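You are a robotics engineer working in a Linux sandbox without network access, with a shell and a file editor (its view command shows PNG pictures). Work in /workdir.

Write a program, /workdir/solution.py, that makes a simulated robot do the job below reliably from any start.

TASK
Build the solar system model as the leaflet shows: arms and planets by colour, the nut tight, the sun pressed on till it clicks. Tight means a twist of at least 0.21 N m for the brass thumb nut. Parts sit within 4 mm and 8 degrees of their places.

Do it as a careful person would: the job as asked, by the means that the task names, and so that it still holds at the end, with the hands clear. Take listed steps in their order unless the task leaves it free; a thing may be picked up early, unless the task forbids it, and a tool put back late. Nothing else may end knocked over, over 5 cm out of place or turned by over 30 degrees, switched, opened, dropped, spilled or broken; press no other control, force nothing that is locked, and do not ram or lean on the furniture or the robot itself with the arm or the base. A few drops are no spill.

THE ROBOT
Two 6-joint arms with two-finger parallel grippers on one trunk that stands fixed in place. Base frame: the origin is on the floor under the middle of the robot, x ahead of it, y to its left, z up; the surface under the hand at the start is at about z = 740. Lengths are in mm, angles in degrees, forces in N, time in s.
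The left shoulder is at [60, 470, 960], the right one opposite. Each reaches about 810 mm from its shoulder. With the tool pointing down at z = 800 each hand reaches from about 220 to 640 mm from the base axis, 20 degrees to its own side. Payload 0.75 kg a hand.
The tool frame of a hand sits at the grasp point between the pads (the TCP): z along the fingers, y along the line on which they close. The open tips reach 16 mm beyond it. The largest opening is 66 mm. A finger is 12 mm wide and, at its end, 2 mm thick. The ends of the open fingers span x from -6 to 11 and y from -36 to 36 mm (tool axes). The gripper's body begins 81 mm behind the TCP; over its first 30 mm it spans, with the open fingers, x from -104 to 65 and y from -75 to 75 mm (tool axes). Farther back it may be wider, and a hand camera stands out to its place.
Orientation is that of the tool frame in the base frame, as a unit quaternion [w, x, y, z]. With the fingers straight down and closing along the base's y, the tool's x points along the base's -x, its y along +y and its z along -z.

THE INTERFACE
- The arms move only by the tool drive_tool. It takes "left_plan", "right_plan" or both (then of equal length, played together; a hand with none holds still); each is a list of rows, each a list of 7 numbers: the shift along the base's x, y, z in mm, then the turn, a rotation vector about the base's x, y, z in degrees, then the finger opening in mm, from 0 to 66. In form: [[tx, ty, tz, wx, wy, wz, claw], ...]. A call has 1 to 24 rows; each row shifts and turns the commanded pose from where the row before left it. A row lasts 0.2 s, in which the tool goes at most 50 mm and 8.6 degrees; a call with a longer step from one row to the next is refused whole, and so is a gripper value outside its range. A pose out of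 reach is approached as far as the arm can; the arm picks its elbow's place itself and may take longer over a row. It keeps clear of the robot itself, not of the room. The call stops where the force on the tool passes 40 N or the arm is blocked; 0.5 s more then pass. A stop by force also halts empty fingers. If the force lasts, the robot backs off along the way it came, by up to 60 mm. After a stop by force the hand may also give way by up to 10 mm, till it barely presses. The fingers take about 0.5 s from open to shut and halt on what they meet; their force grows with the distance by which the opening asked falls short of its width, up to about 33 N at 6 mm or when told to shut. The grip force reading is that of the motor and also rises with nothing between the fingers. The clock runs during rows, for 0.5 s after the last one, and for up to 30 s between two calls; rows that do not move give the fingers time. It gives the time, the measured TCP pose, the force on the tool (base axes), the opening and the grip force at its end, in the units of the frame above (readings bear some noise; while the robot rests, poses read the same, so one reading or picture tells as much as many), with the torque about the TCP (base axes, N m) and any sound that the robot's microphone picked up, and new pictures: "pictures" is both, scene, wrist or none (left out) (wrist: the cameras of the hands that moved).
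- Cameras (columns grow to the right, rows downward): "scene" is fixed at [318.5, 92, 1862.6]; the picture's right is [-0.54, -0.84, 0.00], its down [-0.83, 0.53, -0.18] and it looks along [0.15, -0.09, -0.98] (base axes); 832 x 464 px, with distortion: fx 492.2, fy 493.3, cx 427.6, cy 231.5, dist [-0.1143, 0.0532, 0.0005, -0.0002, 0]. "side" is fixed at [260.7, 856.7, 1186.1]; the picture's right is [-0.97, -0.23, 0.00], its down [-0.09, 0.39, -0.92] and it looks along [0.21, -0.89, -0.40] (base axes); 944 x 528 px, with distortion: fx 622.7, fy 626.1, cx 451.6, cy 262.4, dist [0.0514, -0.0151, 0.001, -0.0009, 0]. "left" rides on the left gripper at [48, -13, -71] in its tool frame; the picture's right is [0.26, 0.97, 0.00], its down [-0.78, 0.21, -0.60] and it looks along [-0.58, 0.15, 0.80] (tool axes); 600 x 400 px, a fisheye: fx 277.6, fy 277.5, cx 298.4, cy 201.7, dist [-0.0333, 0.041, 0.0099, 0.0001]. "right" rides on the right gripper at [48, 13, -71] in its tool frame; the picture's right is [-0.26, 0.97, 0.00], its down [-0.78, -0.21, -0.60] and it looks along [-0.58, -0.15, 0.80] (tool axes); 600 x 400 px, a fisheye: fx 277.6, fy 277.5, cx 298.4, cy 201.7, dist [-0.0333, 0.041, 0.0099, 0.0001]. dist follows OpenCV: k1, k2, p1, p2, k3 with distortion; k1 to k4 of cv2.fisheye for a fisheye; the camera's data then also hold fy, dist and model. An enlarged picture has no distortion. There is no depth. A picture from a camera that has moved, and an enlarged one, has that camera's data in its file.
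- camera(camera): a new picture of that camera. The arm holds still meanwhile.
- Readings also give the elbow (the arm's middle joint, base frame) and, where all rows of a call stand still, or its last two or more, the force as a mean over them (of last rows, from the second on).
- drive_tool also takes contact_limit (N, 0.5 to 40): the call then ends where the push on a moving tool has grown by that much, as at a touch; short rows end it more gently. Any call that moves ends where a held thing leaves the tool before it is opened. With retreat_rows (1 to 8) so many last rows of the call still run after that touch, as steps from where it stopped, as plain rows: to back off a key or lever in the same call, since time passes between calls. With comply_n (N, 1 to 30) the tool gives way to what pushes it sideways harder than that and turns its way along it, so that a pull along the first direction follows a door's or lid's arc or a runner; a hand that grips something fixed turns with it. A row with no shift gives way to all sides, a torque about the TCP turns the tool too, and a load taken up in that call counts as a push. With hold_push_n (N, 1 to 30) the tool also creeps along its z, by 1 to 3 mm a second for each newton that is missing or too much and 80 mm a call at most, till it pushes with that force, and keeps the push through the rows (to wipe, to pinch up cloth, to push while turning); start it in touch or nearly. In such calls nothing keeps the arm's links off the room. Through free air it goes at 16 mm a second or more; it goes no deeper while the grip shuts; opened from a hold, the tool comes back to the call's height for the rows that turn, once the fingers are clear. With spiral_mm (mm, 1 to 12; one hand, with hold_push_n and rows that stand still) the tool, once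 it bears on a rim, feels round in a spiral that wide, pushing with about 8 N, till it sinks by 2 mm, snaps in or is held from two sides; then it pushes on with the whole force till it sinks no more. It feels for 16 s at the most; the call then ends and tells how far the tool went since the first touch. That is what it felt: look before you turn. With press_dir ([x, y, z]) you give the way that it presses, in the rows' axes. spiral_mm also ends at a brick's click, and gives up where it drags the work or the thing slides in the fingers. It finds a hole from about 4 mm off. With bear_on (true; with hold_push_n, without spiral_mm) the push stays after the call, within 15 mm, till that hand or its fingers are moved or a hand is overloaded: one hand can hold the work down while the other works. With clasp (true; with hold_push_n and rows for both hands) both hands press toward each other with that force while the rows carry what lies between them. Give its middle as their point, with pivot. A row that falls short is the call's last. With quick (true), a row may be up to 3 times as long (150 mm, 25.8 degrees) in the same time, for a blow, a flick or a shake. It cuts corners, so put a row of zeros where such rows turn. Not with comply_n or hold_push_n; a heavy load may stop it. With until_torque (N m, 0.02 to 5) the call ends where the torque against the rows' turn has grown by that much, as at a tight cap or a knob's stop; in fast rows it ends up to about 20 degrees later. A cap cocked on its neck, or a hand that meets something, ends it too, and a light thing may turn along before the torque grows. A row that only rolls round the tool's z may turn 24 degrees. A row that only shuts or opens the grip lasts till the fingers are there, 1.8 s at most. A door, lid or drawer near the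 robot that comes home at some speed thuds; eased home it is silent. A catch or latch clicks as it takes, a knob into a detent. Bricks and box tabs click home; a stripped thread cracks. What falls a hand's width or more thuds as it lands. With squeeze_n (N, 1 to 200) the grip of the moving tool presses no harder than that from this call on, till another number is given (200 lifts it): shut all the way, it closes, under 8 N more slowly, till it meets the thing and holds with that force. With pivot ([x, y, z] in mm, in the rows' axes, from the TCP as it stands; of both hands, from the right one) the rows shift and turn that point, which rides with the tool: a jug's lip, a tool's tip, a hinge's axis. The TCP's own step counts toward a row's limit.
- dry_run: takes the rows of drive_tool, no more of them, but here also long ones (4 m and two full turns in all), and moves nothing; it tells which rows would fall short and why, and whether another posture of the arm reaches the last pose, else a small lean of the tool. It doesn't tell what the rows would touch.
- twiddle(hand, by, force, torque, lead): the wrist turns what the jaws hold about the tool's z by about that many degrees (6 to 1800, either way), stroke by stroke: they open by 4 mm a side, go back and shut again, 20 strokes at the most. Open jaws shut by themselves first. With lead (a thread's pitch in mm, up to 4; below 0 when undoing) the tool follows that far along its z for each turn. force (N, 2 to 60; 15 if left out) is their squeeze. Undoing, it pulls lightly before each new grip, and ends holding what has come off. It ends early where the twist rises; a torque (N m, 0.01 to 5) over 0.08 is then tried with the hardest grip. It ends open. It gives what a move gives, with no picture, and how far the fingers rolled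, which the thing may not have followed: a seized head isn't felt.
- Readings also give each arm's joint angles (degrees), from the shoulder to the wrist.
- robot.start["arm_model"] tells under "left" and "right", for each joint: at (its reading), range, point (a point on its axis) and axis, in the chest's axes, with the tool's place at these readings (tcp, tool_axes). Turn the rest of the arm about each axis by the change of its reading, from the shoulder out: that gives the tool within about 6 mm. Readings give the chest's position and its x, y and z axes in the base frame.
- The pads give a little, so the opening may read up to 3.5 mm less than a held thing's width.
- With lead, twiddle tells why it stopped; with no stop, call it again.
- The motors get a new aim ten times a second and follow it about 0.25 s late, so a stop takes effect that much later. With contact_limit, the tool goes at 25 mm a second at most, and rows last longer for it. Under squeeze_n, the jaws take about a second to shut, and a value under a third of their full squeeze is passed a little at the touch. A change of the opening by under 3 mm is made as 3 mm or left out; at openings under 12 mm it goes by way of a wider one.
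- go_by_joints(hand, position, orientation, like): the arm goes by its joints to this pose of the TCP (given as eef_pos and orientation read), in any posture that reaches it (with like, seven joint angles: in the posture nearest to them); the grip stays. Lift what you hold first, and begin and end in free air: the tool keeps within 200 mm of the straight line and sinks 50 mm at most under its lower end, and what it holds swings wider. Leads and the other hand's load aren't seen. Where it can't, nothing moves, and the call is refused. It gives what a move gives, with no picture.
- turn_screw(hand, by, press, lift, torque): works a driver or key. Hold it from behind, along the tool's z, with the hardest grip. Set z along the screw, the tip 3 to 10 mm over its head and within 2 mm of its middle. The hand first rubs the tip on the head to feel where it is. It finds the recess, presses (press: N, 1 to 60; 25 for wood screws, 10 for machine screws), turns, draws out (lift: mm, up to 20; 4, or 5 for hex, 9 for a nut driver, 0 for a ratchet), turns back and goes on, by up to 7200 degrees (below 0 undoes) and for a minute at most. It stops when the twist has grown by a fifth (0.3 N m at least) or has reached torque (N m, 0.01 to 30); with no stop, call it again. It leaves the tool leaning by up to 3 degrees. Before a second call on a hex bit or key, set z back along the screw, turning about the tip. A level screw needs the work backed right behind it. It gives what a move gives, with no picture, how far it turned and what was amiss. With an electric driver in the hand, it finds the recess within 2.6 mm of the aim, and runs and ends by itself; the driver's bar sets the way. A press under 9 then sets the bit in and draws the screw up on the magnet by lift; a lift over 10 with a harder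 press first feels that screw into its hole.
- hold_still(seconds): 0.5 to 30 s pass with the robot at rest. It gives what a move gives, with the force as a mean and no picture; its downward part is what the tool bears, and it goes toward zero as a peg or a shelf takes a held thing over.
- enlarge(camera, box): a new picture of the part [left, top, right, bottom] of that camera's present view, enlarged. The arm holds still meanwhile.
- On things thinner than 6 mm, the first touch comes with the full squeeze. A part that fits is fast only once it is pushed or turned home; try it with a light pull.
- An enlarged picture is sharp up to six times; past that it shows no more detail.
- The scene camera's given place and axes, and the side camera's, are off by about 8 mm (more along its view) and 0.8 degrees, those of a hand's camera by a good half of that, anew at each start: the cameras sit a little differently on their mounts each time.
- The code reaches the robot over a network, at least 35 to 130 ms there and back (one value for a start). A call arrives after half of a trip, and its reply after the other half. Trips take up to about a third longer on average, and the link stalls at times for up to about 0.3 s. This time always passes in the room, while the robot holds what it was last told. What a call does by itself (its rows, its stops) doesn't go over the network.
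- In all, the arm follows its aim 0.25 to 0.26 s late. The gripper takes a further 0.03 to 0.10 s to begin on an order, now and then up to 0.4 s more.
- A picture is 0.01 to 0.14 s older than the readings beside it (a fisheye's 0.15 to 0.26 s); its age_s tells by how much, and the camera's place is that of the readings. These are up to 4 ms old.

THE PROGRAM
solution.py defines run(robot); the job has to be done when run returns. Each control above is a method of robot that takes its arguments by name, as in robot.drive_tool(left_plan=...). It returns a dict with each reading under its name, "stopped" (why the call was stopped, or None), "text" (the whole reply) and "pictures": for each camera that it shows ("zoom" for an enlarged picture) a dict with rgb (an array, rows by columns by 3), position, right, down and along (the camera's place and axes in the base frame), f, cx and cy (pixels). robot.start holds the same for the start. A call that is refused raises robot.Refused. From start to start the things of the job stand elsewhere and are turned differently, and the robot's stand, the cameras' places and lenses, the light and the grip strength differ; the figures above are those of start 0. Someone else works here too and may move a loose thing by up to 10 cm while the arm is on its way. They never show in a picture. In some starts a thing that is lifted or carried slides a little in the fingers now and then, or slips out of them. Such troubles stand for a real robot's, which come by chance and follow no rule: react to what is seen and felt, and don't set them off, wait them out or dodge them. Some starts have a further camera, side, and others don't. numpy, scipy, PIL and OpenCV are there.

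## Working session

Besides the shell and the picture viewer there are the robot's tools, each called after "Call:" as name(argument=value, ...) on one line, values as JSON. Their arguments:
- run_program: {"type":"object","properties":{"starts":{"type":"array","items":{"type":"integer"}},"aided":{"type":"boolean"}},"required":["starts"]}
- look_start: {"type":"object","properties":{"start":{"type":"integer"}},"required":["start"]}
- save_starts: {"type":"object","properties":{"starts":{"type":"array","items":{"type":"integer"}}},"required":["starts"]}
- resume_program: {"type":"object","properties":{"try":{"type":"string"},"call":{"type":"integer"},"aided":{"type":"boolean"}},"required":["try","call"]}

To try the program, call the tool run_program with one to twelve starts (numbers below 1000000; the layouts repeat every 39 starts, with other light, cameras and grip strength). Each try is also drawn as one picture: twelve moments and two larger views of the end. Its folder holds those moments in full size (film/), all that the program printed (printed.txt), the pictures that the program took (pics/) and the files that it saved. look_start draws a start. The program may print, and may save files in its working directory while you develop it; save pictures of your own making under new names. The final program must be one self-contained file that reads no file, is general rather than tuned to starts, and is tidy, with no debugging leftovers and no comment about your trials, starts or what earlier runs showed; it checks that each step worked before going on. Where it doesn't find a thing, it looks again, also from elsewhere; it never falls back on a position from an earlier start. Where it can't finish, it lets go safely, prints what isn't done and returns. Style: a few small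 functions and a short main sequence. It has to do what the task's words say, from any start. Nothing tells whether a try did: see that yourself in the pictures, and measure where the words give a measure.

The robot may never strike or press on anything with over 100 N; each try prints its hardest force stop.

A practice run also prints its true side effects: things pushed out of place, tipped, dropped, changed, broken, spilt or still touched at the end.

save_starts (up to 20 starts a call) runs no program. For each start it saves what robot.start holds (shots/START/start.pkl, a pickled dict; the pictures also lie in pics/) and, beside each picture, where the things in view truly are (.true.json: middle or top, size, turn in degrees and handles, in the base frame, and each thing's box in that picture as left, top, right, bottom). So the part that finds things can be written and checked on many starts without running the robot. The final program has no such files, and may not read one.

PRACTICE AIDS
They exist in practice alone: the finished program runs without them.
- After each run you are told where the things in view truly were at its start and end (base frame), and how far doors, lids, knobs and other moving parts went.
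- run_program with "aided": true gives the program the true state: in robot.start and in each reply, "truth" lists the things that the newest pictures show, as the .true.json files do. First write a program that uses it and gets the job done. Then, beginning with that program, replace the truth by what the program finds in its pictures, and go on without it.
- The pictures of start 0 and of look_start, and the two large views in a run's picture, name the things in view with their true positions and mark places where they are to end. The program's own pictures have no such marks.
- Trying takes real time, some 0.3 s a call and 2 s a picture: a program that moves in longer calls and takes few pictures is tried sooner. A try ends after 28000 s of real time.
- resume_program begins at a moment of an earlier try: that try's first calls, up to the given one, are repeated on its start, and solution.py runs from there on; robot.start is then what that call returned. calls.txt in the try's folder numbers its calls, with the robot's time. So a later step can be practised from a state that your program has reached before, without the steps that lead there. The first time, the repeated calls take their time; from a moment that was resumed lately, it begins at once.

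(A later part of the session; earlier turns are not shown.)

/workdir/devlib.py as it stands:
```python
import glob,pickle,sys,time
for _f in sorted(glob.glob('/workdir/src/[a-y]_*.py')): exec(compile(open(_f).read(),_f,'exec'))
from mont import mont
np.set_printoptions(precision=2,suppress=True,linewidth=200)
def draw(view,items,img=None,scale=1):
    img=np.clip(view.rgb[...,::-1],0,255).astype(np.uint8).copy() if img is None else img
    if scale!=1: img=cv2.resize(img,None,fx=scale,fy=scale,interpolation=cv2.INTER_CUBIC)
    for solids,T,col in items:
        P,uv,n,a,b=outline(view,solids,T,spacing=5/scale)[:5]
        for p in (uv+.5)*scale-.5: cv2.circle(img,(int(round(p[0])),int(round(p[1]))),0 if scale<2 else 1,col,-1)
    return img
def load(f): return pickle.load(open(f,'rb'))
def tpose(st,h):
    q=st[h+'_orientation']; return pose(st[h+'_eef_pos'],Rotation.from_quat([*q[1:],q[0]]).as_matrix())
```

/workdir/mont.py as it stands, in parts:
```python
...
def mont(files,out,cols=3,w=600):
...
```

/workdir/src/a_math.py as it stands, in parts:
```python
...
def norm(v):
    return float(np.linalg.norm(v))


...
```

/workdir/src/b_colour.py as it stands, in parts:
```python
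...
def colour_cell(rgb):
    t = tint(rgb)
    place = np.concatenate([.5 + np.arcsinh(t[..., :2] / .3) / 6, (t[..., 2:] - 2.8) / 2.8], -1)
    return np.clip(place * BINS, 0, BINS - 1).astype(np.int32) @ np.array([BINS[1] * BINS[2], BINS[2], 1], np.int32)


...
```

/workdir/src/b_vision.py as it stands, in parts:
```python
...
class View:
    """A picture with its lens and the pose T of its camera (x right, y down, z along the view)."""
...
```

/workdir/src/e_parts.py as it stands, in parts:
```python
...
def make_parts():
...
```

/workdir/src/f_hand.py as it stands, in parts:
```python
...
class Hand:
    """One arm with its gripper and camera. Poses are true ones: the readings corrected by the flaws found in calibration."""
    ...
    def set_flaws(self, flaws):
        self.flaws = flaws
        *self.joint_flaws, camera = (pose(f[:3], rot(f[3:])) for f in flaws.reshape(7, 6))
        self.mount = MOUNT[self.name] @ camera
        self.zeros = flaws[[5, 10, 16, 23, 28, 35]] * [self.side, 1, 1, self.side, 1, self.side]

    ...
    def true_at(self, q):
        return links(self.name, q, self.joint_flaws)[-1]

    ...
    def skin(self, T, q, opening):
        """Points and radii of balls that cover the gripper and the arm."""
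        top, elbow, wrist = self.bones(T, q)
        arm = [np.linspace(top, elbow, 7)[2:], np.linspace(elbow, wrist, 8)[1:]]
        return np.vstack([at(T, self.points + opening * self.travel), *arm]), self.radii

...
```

```bash
cd /workdir; grep -v " pic " runs/010_start0/log.txt | cut -c1-170; grep -v " pic " runs/010_start3/log.txt | grep -v calibrate | tail -62 | cut -c1-150
```

```text
[14 c6 t7] edge 282.00
[14 c6 t7] base 0.73 [416.2  -2.  740. ] -170.91
[14 c6 t7] mercury arm 0.34 (array([400.8, 337.5, 746.6]), 91)
[15 c6 t7] mercury 0.31 (array([354.1, -12. , 777.9]), 13)
[16 c6 t7] venus arm 0.69 (array([616.5, 333.1, 757.7]), 78)
[16 c6 t7] venus 0.47 (array([ 532.3, -400.8,  758.4]), 38)
[17 c6 t7] earth arm 0.76 (array([334.7, 196.4, 753.3]), 85)
[17 c6 t7] earth 0.63 (array([ 579.8, -399.3,  782.4]), 0)
[18 c6 t7] mars arm 0.35 (array([521.9, 190. , 753.8]), 167)
[18 c6 t7] mars 0.57 (array([ 454.7, -194.9,  756.9]), 26)
[19 c6 t7] jupiter arm 0.45 (array([503.4, 385.5, 768.5]), 168)
[19 c6 t7] jupiter 0.47 (array([ 376.6, -426.4,  764.7]), 47)
[20 c6 t7] saturn arm 0.40 (array([352.8, 345.6, 764.8]), 82)
[20 c6 t7] saturn 0.51 (array([ 532.5, -315.4,  763.8]), 40)
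[21 c6 t7] uranus arm 0.51 (array([600.8, 224.3, 763.1]), 160)
[21 c6 t7] uranus 0.69 (array([ 441.3, -456.9,  771.3]), 2)
[22 c6 t7] neptune arm 0.71 (array([489.7, 149.8, 748.8]), 78)
[22 c6 t7] neptune 0.64 (array([ 554.4, -247.1,  768.9]), 23)
[23 c6 t7] sun 0.73 (array([ 682.7, -228.2,  776.5]), 48)
[23 c6 t7] clamp disc 0.60 (array([ 606.9, -477.9,  751.6]), 0)
[23 c6 t7] nut 0.46 (array([ 361.6, -347.2,  755.5]), 8)
[23 c6 t7] ring 0.55 (array([ 529.5, -482.8,  753.5]), 12)
[23 c6 t7] STATE survey
[37 c9 t25] calibrate left 0.63 [ -3.9 -20.8  20.6  -1.2   5.4   6.3]
[42 c11 t29] calibrate left 0.67 [10.2 -4.2  7.9 -0.4 -0.8  0.4]
[50 c14 t40] calibrate left 0.61 [-3.1 -1.7  1.5 -0.2  0.2 -0.4]
[53 c16 t44] calibrate left 0.87 [-1.2  3.  -2.1  0.1  0.3  0. ]
[63 c20 t56] calibrate left 0.74 [ 0.1 -0.4  0.1 -0.3 -0.1  0.1]
[67 c22 t60] calibrate left 0.73 [ 0.   1.2 -1.3  0.4  0.1  0.1]
[71 c24 t64] calibrate left 0.61 [ 0.2  1.  -1.1  0.4  0.3  0.1]
[82 c28 t78] calibrate left 0.62 [ 0.1  0.   0.3 -0.1 -0.3 -0.1]
[88 c31 t84] calibrate left 0.61 [-0.4  0.   0.1 -0.1 -0.1  0.1]
[92 c34 t88] calibrate left 0.59 [-0.1 -0.5 -0.3  0.  -0.  -0.2]
[96 c36 t92] calibrate left 0.64 [-0.2  0.4 -0.7  0.3  0.1  0.1]
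[99 c38 t96] calibrate left 0.74 [ 0.2 -0.1 -0.9  0.2  0.1  0.1]
[100 c38 t96] misfits [0.9 1.2 1.  1.2 1.8 2.2 2.2 2.3 1.3 0.8 1.5 1.9]
[103 c39 t101] [[ 6.5  5.6 -0.8 -0.  -0.  -1.5]
 [-0.4  0.3 -0.2  0.1  0.1 -0. ]
 [ 0.   0.3 -0.7 -0.   0.   0. ]
 [ 0.4  0.3 -0.4  0.  -0.1  1.8]
 [-0.5  0.1 -0.1 -0.  -3.1  0. ]
 [-0.   0.  -0.   0.  -0.   6. ]
 [-1.5  0.2 -4.   0.2 -0.6 -0.3]]
[110 c42 t107] calibrate right 0.73 [ -9.9 -22.3 -20.5  -3.9  -3.    5.5]
[115 c44 t113] calibrate right 0.75 [-2.6 -0.1 -1.2 -0.1  0.5  0.1]
[126 c48 t126] calibrate right 0.72 [-2.8  1.4  2.4  0.1 -0.1  0.5]
[132 c51 t133] calibrate right 0.69 [-1.8 -0.4 -1.2  0.3  0.5  0.1]
[136 c53 t137] calibrate right 0.78 [ 0.8 -1.1 -0.7 -0.1 -0.1  0. ]
[147 c57 t150] calibrate right 0.71 [-0.3  0.2 -0.1  0.2  0.3 -0.1]
[155 c60 t160] calibrate right 0.69 [-0.9 -0.6 -0.8 -0.2  0.2  0. ]
[161 c63 t168] calibrate right 0.71 [ 0.3 -0.3  0.1 -0.3 -0.1  0. ]
[168 c66 t176] calibrate right 0.67 [-0.4 -0.2 -0.  -0.1 -0.1 -0.1]
[174 c69 t183] calibrate right 0.70 [ 0.6  0.8 -0.3  0.1 -0.1 -0.1]
[181 c72 t190] calibrate right 0.73 [ 0.3 -0.2  0.  -0.2 -0.   0. ]
[185 c74 t196] calibrate right 0.74 [ 0.7  0.  -0.5 -0.1 -0.  -0. ]
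[185 c74 t196] misfits [0.6 0.9 0.9 1.2 0.9 1.9 0.6 1.  1.  0.9 0.9 1.1]
[188 c75 t200] [[-0.3  4.1 -0.9  0.5 -0.3 -2.4]
 [ 0.1 -0.3 -0.2 -0.   0.3 -0. ]
 [ 0.  -0.3  0.7  0.1  0.2  0. ]
 [-0.1 -0.3  0.2  0.1  0.   4.6]
 [-0.   0.1  0.1  0.  -0.1  0. ]
 [ 0.1  0.  -0.  -0.   0.   3.1]
 [ 0.7  0.3 -0.  -0.  -0.   0.1]]
[188 c75 t200] STATE cal
[198 c79 t210] locate mercury arm 2 0.33 [-1.3 -5.8  9.5 -3.1 -0.9 -0.1]
[204 c81 t215] locate mercury arm 3 0.40 [0.2 0.5 0.5 0.4 1.7 0.2]
[204 c81 t215] mercury arm [399.7 332.2 755.7] 90
[216 c87 t229] locate mercury 2 0.30 [   1.2    0.5  -21.4   53.2   17.3 -124.6]
[221 c89 t234] locate mercury 3 0.29 [  0.1  -0.5   0.2  39.3  39.8 -50.1]
[229 c92 t242] locate mercury 4 0.28 [ 0.4 -0.5 -0.3  5.9 10.1 10.5]
[229 c92 t242] mercury [355.7 -12.4 756.3] 33
[237 c96 t251] locate venus arm 2 0.54 [-3.  -3.4 -3.1 -9.6  9.5  0.5]
[237 c96 t251] venus arm [613.2 329.5 755.4] 90
[245 c100 t260] locate venus 2 0.25 [  -5.9   12.3   20.2   26.1  -53.1 -150.6]
[253 c103 t269] locate venus 3 0.30 [  0.9   0.1  -0.4   7.2  -5.9 -33.9]
[253 c103 t269] venus [ 527.3 -388.4  778.3] 0
[263 c107 t280] locate earth arm 2 0.45 [ 0.4 -2.5  2.3 -3.8  4.2  0.1]
[263 c107 t280] earth arm [335.1 193.9 755.9] 90
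[273 c111 t290] locate earth 2 0.44 [ -0.9   2.3  -4.2  -0.2   0.3 172.8]
[273 c111 t290] earth [ 578.9 -397.   778.2] 0
[284 c116 t301] locate mars arm 2 0.23 [  0.9  76.6   8.5 177.   -9.   17.8]
[291 c118 t308] locate mars arm 3 0.27 [ 0.1  0.1 -0.2  0.1 -1.5  0.2]
[297 c120 t313] locate mars arm 4 0.23 [  -2.4  -80.5    7.6 -177.8    4.9   25.9]
[297 c120 t313] the mars arm is not where it was
[306 c124 t323] locate mars 2 0.36 [ 45.5 -17.7  -6.6  91.2  58.6  89. ]
[306 c124 t323] mars [ 500.2 -212.6  750.3] 79
[315 c128 t332] locate jupiter arm 2 0.61 [ -26.1   88.9  -23.4 -165.5  -48.2  -14.5]
[315 c128 t332] jupiter arm [502.9 383.3 756.3] 2
[323 c132 t339] locate jupiter 2 0.36 [ -0.9  14.8  23.5  47.9   2.9 -25. ]
[323 c132 t339] jupiter [ 375.7 -411.6  788.2] 0
[333 c137 t350] locate saturn arm 2 0.14 [-3.1 -5.  -4.9  0.8  3.  -0.1]
[338 c139 t354] locate saturn arm 3 0.31 [ -0.1  -1.8 -10.4  -1.1   7.6  -0. ]
[338 c139 t354] saturn arm [352.6 343.8 755.6] 90
[350 c143 t366] locate saturn 2 0.21 [ -3.8  10.3  20.7   2.4  34.8 -21. ]
[358 c146 t374] locate saturn 3 0.19 [-0.3 -0.1 -0.1  0.1  2.3 13.6]
[366 c149 t382] locate saturn 4 0.18 [ -0.    0.   -0.3  -1.4   5.4 -63.5]
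[366 c149 t382] the saturn is not where it was
[376 c153 t392] locate uranus arm 2 0.23 [-2.1 13.5  3.6  3.3 18.2  0.5]
[381 c155 t397] locate uranus arm 3 0.57 [   2.7   96.4   -9.5 -179.9    5.    -0.9]
[381 c155 t397] uranus arm [595.3 207.6 770.2] 0
[390 c159 t405] locate uranus 2 0.65 [-0.8  9.5 10.   0.6  2.5 34. ]
[390 c159 t405] uranus [ 440.5 -447.5  781.3] 0
[398 c163 t412] locate neptune arm 2 0.44 [-3.1 -1.5  3.7 -7.1  9.5  0.2]
[398 c163 t412] neptune arm [486.1 147.9 756.2] 89
[410 c168 t426] locate neptune 2 0.38 [ -1.3   2.2   1.5 -19.4  20.3 112.5]
[410 c168 t426] neptune [ 553.  -244.9  770.4] 2
[421 c172 t437] locate sun 2 0.55 [ -0.5  -0.1  -8.   -1.2 -11.    7.7]
[421 c172 t437] sun [ 682.2 -228.4  768.5] 54
[432 c176 t448] locate clamp disc 2 0.07 [-2.2 -3.2 -9.8  4.5 -6.1  2.5]
[439 c179 t456] locate clamp disc 3 0.33 [ -1.5   5.5  -2.9   0.1   0.7 107.6]
[439 c179 t456] clamp disc [ 605.5 -472.4  748.7] 0
[448 c183 t464] locate nut 2 0.14 [  1.7   2.7  -0.8  -1.4  -9.7 -48. ]
[453 c185 t470] locate nut 3 0.08 [   1.2    5.8    5.6   15.7   11.  -159.1]
[460 c188 t477] locate nut 4 0.08 [-0.9  5.5  4.7 27.2  0.3 -6.6]
[460 c188 t477] the nut is not where it was
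[470 c193 t487] locate ring 2 0.05 [ 1.  15.8  4.  16.6 -3.8 62.4]
[474 c195 t491] locate ring 3 0.12 [ -7.6  12.    7.7   9.2   4.3 -98. ]
[483 c198 t499] locate ring 4 0.05 [ -10.1   13.4    6.    -7.    16.4 -128.5]
[483 c198 t499] the ring is not where it was
[483 c198 t499] STATE all
 [ 0.1  0.1  0.  -0.   0.   0.9]
 [-0.2  1.4  1.8 -0.3 -0.1 -0. ]]
[194 c72 t208] STATE cal
[204 c76 t218] locate mercury arm 2 0.05 [ -13.6  -66.8   -3.2  -71.3   28.9 -111.9]
[210 c78 t224] locate mercury arm 3 0.03 [-26.  -14.9  25.3  59.4  62.5  71.3]
[215 c80 t229] locate mercury arm 4 0.02 [ -19.1  -35.2    9.7  -21.2    5.1 -132.1]
[215 c80 t229] the mercury arm is not where it was
[224 c84 t239] locate mercury 2 0.36 [ -0.5   2.  -15.6  12.4 -74.3 -97.3]
[224 c84 t239] mercury [329.1   8.7 755.5] 44
[236 c90 t253] locate venus arm 2 0.49 [  -4.4   36.3  -19.2 -154.6  -14.7  -25.2]
[236 c90 t253] venus arm [582.7 453.1 768.9] 0
[247 c94 t264] locate venus 2 0.48 [ -0.2   0.   -5.7  13.4  15.  -31.4]
[247 c94 t264] venus [352.  -31.2 752.2] 57
[256 c98 t274] locate earth arm 2 0.38 [-0.5 -2.9 -2.1  2.   6.5  0.6]
[256 c98 t274] earth arm [342.5 263.3 755.7] 91
[264 c102 t283] locate earth 2 0.42 [   1.1   -0.9    2.9    9.1    5.  -169.8]
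[264 c102 t283] earth [ 595.6 -271.4  778.3] 0
[274 c107 t292] locate mars arm 2 0.18 [-16.   49.6  13.5 174.9  21.4 -32.2]
[279 c109 t297] locate mars arm 3 0.22 [-10.7  50.6   8.  176.1  21.   27.3]
[285 c111 t303] locate mars arm 4 0.25 [ 0.   0.2  0.3  0.2 -0.5 -0. ]
[285 c111 t303] the mars arm is not where it was
[294 c115 t311] locate mars 2 0.21 [   0.2   -0.9    1.5    3.1   -1.9 -106.5]
[300 c117 t317] locate mars 3 0.17 [ -0.2  -0.1   0.4  10.7 -14.6 -89.5]
[305 c119 t321] locate mars 4 0.17 [ -0.5  -0.5   0.8  -1.2 -39.4 171.1]
[305 c119 t321] the mars is not where it was
[315 c124 t331] locate jupiter arm 2 0.47 [-1.2 -4.8  3.  -2.9 -3.2  0.6]
[315 c124 t331] jupiter arm [503.9 415.7 755.3] 90
[318 c125 t334] REPLY drive_tool None heard: thud
[325 c127 t340] REPLY drive_tool None heard: thud
[325 c128 t340] locate jupiter 2 0.00 None
[332 c131 t347] locate jupiter 3 0.00 None
[339 c134 t354] locate jupiter 4 0.00 None
[339 c134 t354] the jupiter is not where it was
[350 c139 t366] locate saturn arm 2 0.30 [-0.8 -5.8  1.8 -5.1 -8.2  0.4]
[356 c141 t372] locate saturn arm 3 0.35 [ 0.1  0.1  0.1 -0.  -0.2 -0.1]
[356 c141 t372] saturn arm [311.5 445.9 755.4] 90
[368 c146 t383] locate saturn 2 0.12 [  -0.6    1.4   -4.5   83.8 -130.4  -77.5]
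[372 c148 t387] locate saturn 3 0.24 [  1.2   1.2  -6.  136.8  76.6  19.5]
[378 c150 t392] locate saturn 4 0.20 [ -0.6  -0.6   0.7  -0.9  13.9 -74.7]
[378 c150 t392] the saturn is not where it was
[387 c154 t401] locate uranus arm 2 0.61 [ -13.5  119.7  -12.5   30.8  -27.4 -169.6]
[387 c154 t401] uranus arm [601.3 317.2 769.6] 0
[396 c158 t410] locate uranus 2 0.58 [  -2.5    0.3   19.9   39.2  -21.8 -167.4]
[396 c158 t410] uranus [ 438.3 -356.9  781.8] 0
[407 c162 t420] locate neptune arm 2 0.14 [  12.4  -15.     3.4 -162.3   -8.3    0.8]
[411 c164 t424] locate neptune arm 3 0.27 [-10.1  -4.9  -0.5 -25.    1.3   0.3]
[420 c167 t431] locate neptune arm 4 0.49 [ 9.9  0.6  0.1  0.4 -0.1 -0.1]
[420 c167 t431] neptune arm [402.4 318.  755.9] 90
[429 c171 t441] locate neptune 2 0.49 [ -1.2  -2.7  23.    3.7  28.2 -75.6]
[429 c171 t441] neptune [ 385.1 -167.6  781.5] 1
[440 c175 t452] locate sun 2 0.54 [  2.   -0.3  -3.9 -57.1 -49.7  61.8]
[440 c175 t452] sun [630.2 -86.3 768.2] 42
[448 c179 t461] locate clamp disc 2 0.47 [  0.6  -1.    5.9  -0.8  -0.8 -22. ]
[448 c179 t461] clamp disc [ 597.3 -354.6  750.2] 0
[455 c183 t468] locate nut 2 0.20 [  -0.2   -1.1    7.2   -0.3   -0.5 -125.4]
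[461 c185 t473] locate nut 3 0.09 [-0.2  1.1  1.2 17.9 13.  -3. ]
[466 c187 t478] locate nut 4 0.44 [  0.    0.2  -0.   -0.2  -0.3 -15.9]
[466 c187 t478] nut [ 359.4 -357.2  759.4] 0
[477 c192 t490] locate ring 2 0.04 [ -4.7  -6.4   9.9  -2.6  15.3 -59.4]
[483 c194 t494] locate ring 3 0.36 [ -2.8   0.   15.   -2.7  20.3 107.4]
[483 c194 t494] ring [ 517.2 -355.7  763.7] 0
[483 c194 t494] STATE all
```

```bash
cd /workdir; cat >> devlib.py <<'E'
def getview(run,n):
    d=load(f'/workdir/runs/{run}/v{n:03d}.pkl'); v=View.__new__(View); v.__dict__=d
    v.rgb=cv2.imdecode(d['rgb'],1)[...,::-1].astype(np.float32); v.cells=colour_cell(v.rgb*np.exp(-np.insert(v.cast,1,0)).astype(np.float32))
    hs=[]
    for s in d['hiders']:
        o=(Hull if s['kind']=='hull' else Solid).__new__(Hull if s['kind']=='hull' else Solid); o.__dict__=s; hs.append(o)
    v.hiders=hs; return v
def label(im,t): cv2.putText(im,str(t),(5,28),0,1,(0,255,0),2); return im
E
cat > show.py <<'E'
from devlib import *
run=sys.argv[1]; cols=int(sys.argv[2]); w=int(sys.argv[3]); over='-o' in sys.argv; ims=[]; P=make_parts() if over else {}
ns=[]
for a in sys.argv[4:]:
    if a[0]!='-': ns+=list(range(int(a.split('-')[0]),int(a.split('-')[-1])+1))
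for n in ns:
    v=getview(run,n); items=[]
    if over:
        try: parts=load(f'/workdir/runs/{run}/v{n+1:03d}.pkl')['parts'] if '-n' in sys.argv else v.parts
        except Exception: parts=v.parts
        items=[(P[k].solids,T,(0,255,0)) for k,T in parts.items()]
    im=draw(v,items,scale=1); s=max(im.shape[:2]); im=cv2.copyMakeBorder(im,0,s-im.shape[0],0,s-im.shape[1],0); ims.append(label(im,f'{n}{v.hand[0]}'))
mont(ims,'tmp/m.png',cols,w)
E
sed -n '/jupiter arm 2/,/jupiter 4/p' runs/010_start3/log.txt | cut -c1-100; grep -A22 "base 0" runs/010_start3/log.txt | cut -c1-100; sed -n 122,128p runs/010_start3/calls.txt | cut -c1-200; ls runs/010_start3/film
```

```text
[315 c124 t331] locate jupiter arm 2 0.47 [-1.2 -4.8  3.  -2.9 -3.2  0.6]
[315 c124 t331] jupiter arm [503.9 415.7 755.3] 90
[318 c125 t334] REPLY drive_tool None heard: thud
[319 c126 t334] pic 48 right
[325 c127 t340] REPLY drive_tool None heard: thud
[325 c128 t340] pic 49 right
[325 c128 t340] locate jupiter 2 0.00 None
[332 c131 t347] pic 50 right
[332 c131 t347] locate jupiter 3 0.00 None
[339 c134 t354] pic 51 right
[339 c134 t354] locate jupiter 4 0.00 None
[13 c6 t7] base 0.78 [388.9  18.4 740. ] -171.54
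[14 c6 t7] mercury arm 0.29 (array([333.2,  22. , 751.3]), 160)
[14 c6 t7] mercury 0.34 (array([329.6,   6.7, 771.1]), 21)
[15 c6 t7] venus arm 0.46 (array([585.5, 466.9, 768.9]), 150)
[15 c6 t7] venus 0.54 (array([352.2, -31.2, 757.9]), 38)
[16 c6 t7] earth arm 0.66 (array([343.4, 266.2, 756.7]), 85)
[17 c6 t7] earth 0.47 (array([ 594.5, -270.5,  775.5]), 7)
[17 c6 t7] mars arm 0.25 (array([531.5, 312.2, 752.5]), 161)
[17 c6 t7] mars 0.52 (array([ 404.9, -116.6,  763.4]), 2)
[18 c6 t7] jupiter arm 0.60 (array([505.5, 420.2, 753. ]), 94)
[18 c6 t7] jupiter 0.42 (array([ 355.4, -254.9,  769. ]), 25)
[19 c6 t7] saturn arm 0.49 (array([311.9, 451.7, 752.4]), 80)
[19 c6 t7] saturn 0.50 (array([531.5, -77.6, 765. ]), 30)
[20 c6 t7] uranus arm 0.57 (array([606. , 321.9, 760.4]), 27)
[20 c6 t7] uranus 0.69 (array([ 440.7, -357.3,  761.9]), 30)
[21 c6 t7] neptune arm 0.60 (array([402.6, 321.9, 757. ]), 114)
[21 c6 t7] neptune 0.67 (array([ 386.3, -164.9,  758.5]), 24)
[22 c6 t7] sun 0.69 (array([628.2, -86. , 772.1]), 30)
[22 c6 t7] clamp disc 0.70 (array([ 596.8, -353.6,  744.3]), 1)
[22 c6 t7] nut 0.60 (array([ 359.7, -356.3,  752.2]), 0)
[23 c6 t7] ring 0.63 (array([ 519.5, -355.2,  748.6]), 17)
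[23 c6 t7] STATE survey
[36 c9 t25] pic 0 left
122 330.1 s drive_tool
123 330.9 s drive_tool
124 331.0 s enlarge
125 334.1 s drive_tool
126 334.2 s enlarge
127 339.6 s drive_tool
128 339.7 s enlarge
00_0s.png
01_23s.png
02_53s.png
03_78s.png
04_113s.png
05_140s.png
06_184s.png
07_229s.png
08_292s.png
09_353s.png
10_441s.png
11_494s.png
```

View /workdir/runs/010_start3/film.png

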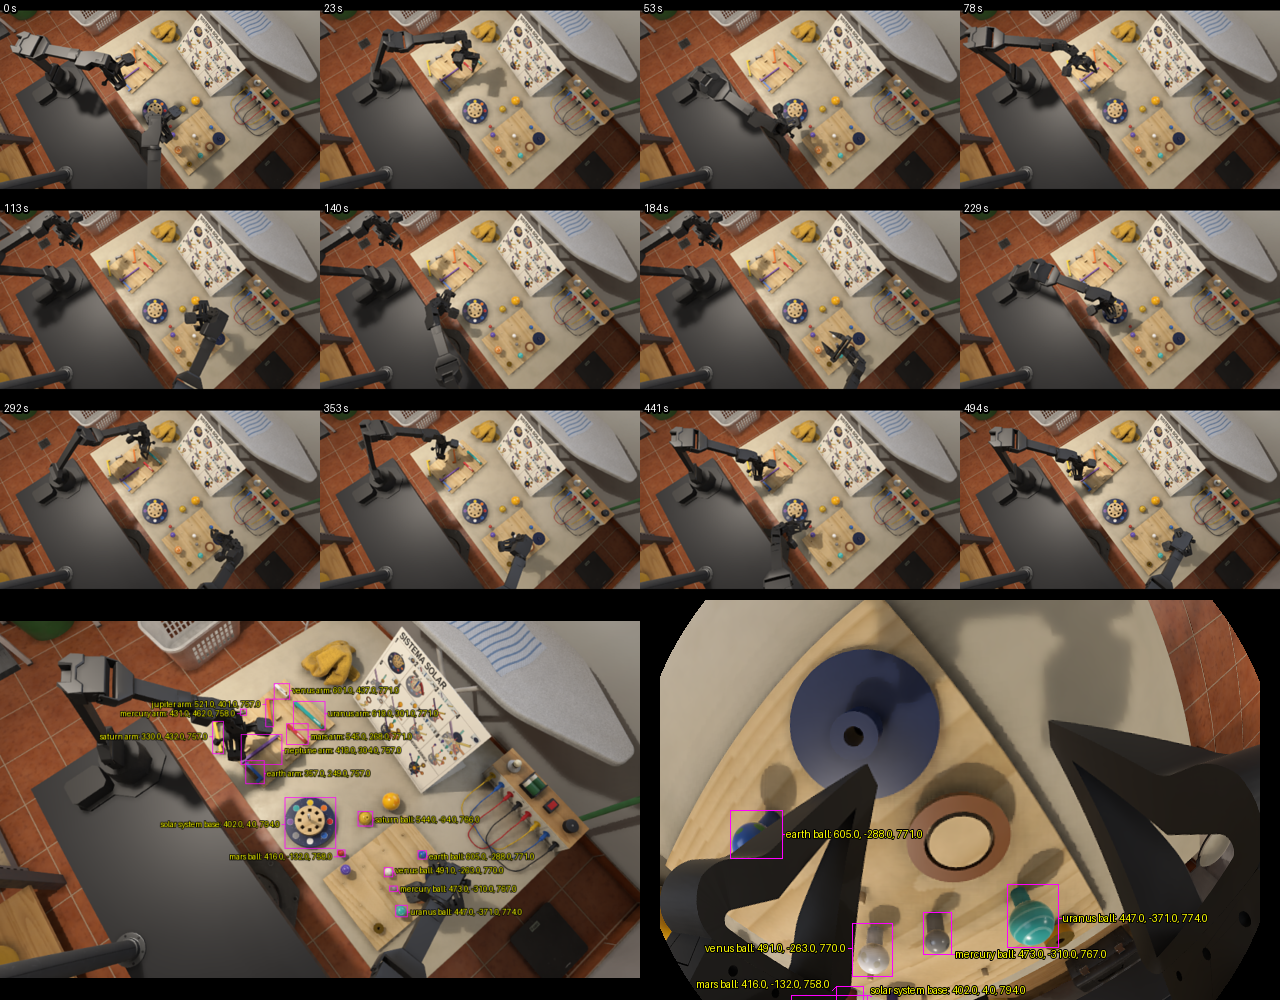

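```bash
cd /workdir; cat > t19.py <<'E'
from devlib import *
def chk(run,ns,c,r):
    H=Hand(None,'right'); H.set_flaws(load(f'runs/{run}/state_cal.pkl')['hands']['right'][0])
    prev=None
    for n in ns:
        v=getview(run,n)
        if v.hand!='right': continue
        q=v.joints
        if prev is not None:
            d=[]
            for x in np.linspace(prev,q,12):
                P,R=H.skin(H.true_at(x),x,66); d.append((np.linalg.norm(P-c,axis=1)-R-r).min())
            print(n,np.array(d).round(0),v.tools['right'][:3,3])
        prev=q
chk('010_start3',range(36,52),[354,-253,788],23)
chk('010_start0',range(24,46),[455,-192,765],10.5)
E
./py t19.py; ./py show.py 010_start3 6 300 42-49 -o; cp tmp/m.png tmp/m1.png; grep -n "pic\|locate mars" runs/010_start0/log.txt | sed -n 38,50p
```

```text
37 [128. 128. 130. 134. 138. 139. 142. 146. 150. 156. 164. 174.] [ 586.62 -312.15  826.19]
42 [174. 163. 152. 142. 133. 126. 120. 115. 111. 107. 103. 100.] [ 443.01 -139.78  824.54]
43 [100.  96.  93.  90.  85.  81.  77.  76.  75.  77.  80.  84.] [373.81 -96.94 810.49]
44 [84. 83. 81. 75. 70. 68. 70. 73. 78. 81. 79. 68.] [ 387.89 -155.57  816.56]
45 [68. 65. 62. 60. 58. 56. 54. 53. 53. 54. 55. 57.] [ 430.85 -156.06  820.51]
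48 [57. 50. 43. 36. 28. 19. 11.  4.  1.  4.  9. 16.] [ 381.8  -270.86  820.09]
49 [16. 14.  3. -4. -7. -6. -3.  2.  9. 18. 29. 43.] [ 360.8  -201.81  839.97]
50 [43. 34. 23. 17. 16. 18.  8.  0. -6. -3.  6. 17.] [ 314.57 -264.15  813.57]
51 [ 17.  23.  15.   4.  -6. -13. -10.  -4.   5.  12.   8.   8.] [ 379.89 -265.22  817.57]
28 [181. 170. 164. 145. 126. 114. 100.  91.  90.  95.  91.  79.] [399.37 -60.88 851.19]
29 [ 79.  92. 106. 107. 110. 115. 123. 134. 148. 163. 181. 200.] [354.06  30.89 833.97]
30 [200. 190. 184. 180. 166. 156. 151. 146. 135. 126. 121. 120.] [333.03 -79.43 813.86]
33 [120.  89.  59.  32.  30.  43.  59.  88. 122. 157. 192. 228.] [ 516.73 -440.12  831.09]
34 [228. 214. 198. 174. 151. 130. 110.  93.  77.  64.  55.  50.] [ 512.33 -339.59  825.04]
35 [ 50.  77.  78.  93. 103. 124. 147. 164. 189. 191. 194. 207.] [ 544.02 -417.23  833.78]
38 [207. 202. 199. 198. 198. 198. 199. 199. 200. 193. 185. 178.] [ 567.43 -384.83  823.78]
39 [178. 185. 195. 194. 192. 193. 196. 201. 209. 219. 232. 248.] [ 583.49 -441.12  848.1 ]
44 [248. 212. 178. 147. 117.  90.  64.  43.  30.  26.  34.  50.] [ 449.55 -148.23  819.58]
45 [50. 46. 36. 28. 24. 26. 31. 38. 41. 46. 53. 64.] [ 482.23 -258.33  822.94]
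114:[262 c107 t280] pic 37 left
117:[267 c109 t285] pic 38 right
118:[272 c111 t290] pic 39 right
121:[279 c114 t297] pic 40 left
122:[283 c116 t301] pic 41 left
123:[284 c116 t301] locate mars arm 2 0.23 [  0.9  76.6   8.5 177.   -9.   17.8]
124:[290 c118 t308] pic 42 left
125:[291 c118 t308] locate mars arm 3 0.27 [ 0.1  0.1 -0.2  0.1 -1.5  0.2]
126:[296 c120 t313] pic 43 left
127:[297 c120 t313] locate mars arm 4 0.23 [  -2.4  -80.5    7.6 -177.8    4.9   25.9]
129:[302 c122 t319] pic 44 right
130:[305 c124 t323] pic 45 right
131:[306 c124 t323] locate mars 2 0.36 [ 45.5 -17.7  -6.6  91.2  58.6  89. ]
```

View /workdir/tmp/m1.png

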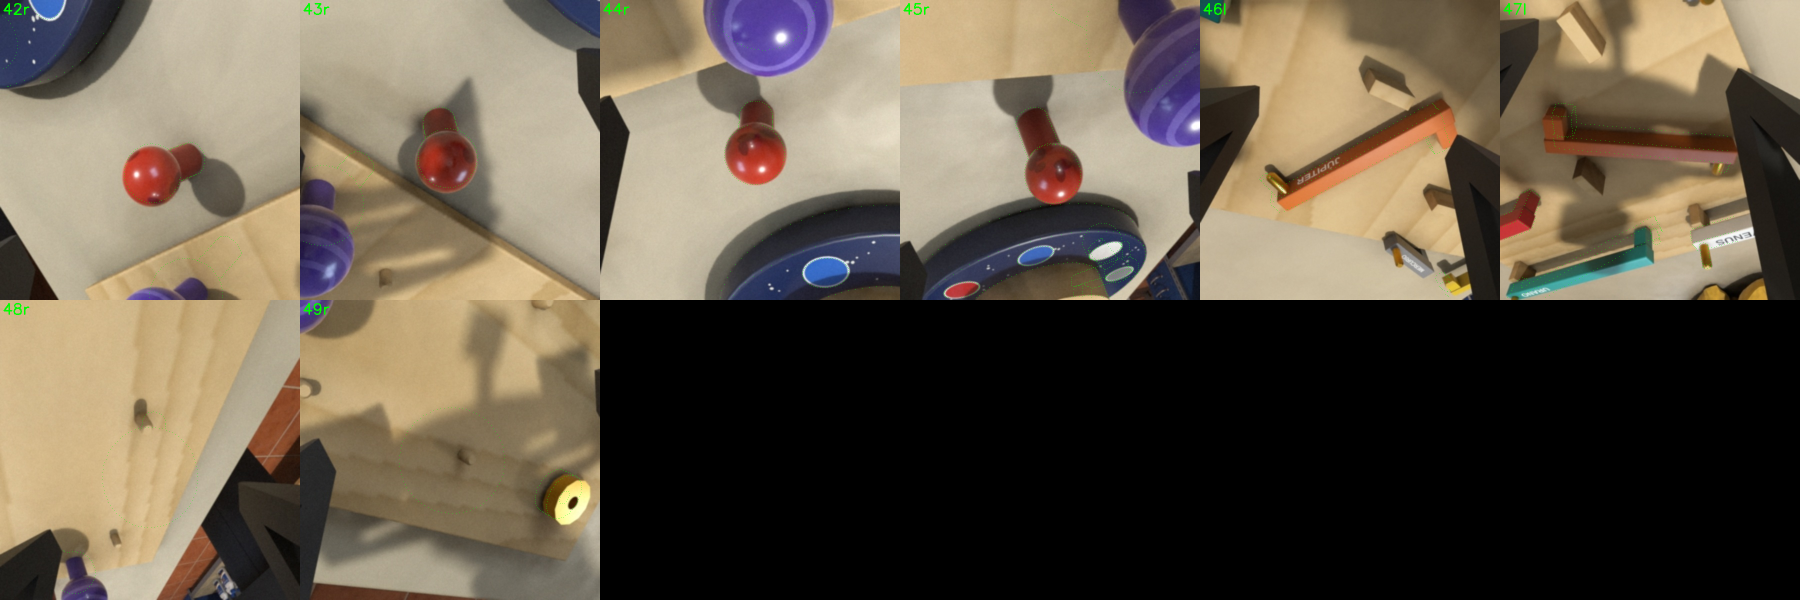

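```bash
cd /workdir; grep "pic\|locate" runs/010_start0/log.txt | sed -n '38,200p' | awk '{if($4=="pic") printf "%s ",$5; else print $5,$6,$7,$8}' | tr '\n' ';'; ./py show.py 010_start0 6 300 40-43 50-55 65-73 -o -n
```

```text
32 venus arm 2 0.54;33 34 venus 2 0.25 [;35 venus 3 0.30 [;36 37 earth arm 2 0.45;38 39 earth 2 0.44 [;40 41 mars arm 2 0.23;42 mars arm 3 0.27;43 mars arm 4 0.23;44 45 mars 2 0.36 [;46 47 jupiter arm 2 0.61;48 49 jupiter 2 0.36 [;50 51 saturn arm 2 0.14;52 saturn arm 3 0.31;53 54 saturn 2 0.21 [;55 saturn 3 0.19 [-0.3;56 saturn 4 0.18 [;57 58 uranus arm 2 0.23;59 uranus arm 3 0.57;60 61 uranus 2 0.65 [-0.8;62 63 neptune arm 2 0.44;64 65 neptune 2 0.38 [;66 67 sun 2 0.55 [;68 69 clamp disc 2 0.07;70 clamp disc 3 0.33;71 72 nut 2 0.14 [;73 nut 3 0.08 [;74 nut 4 0.08 [-0.9;75 76 ring 2 0.05 [;77 ring 3 0.12 [;78 ring 4 0.05 [;
```

View /workdir/tmp/m.png

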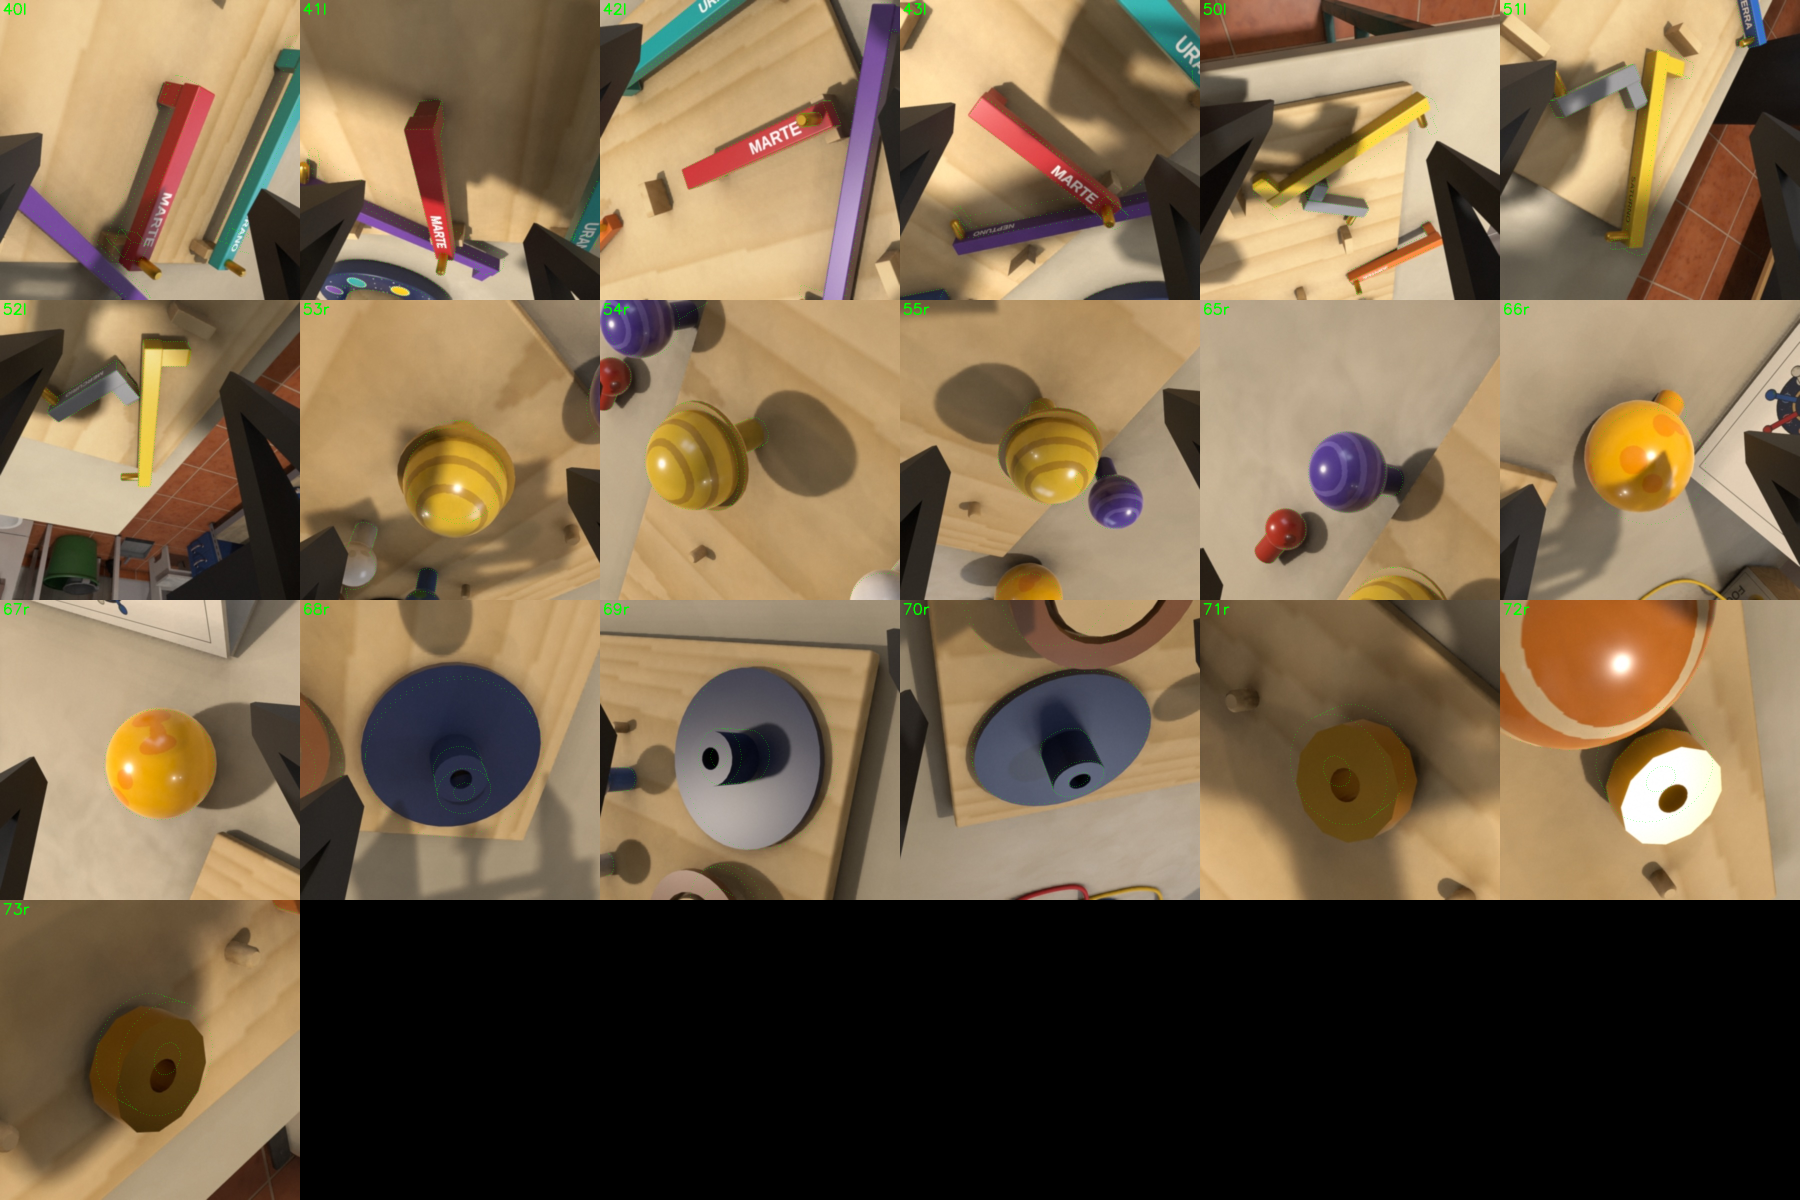

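```bash
cd /workdir; ./py show.py 010_start0 3 600 52 40 75-78
```

```text
(no output)
```

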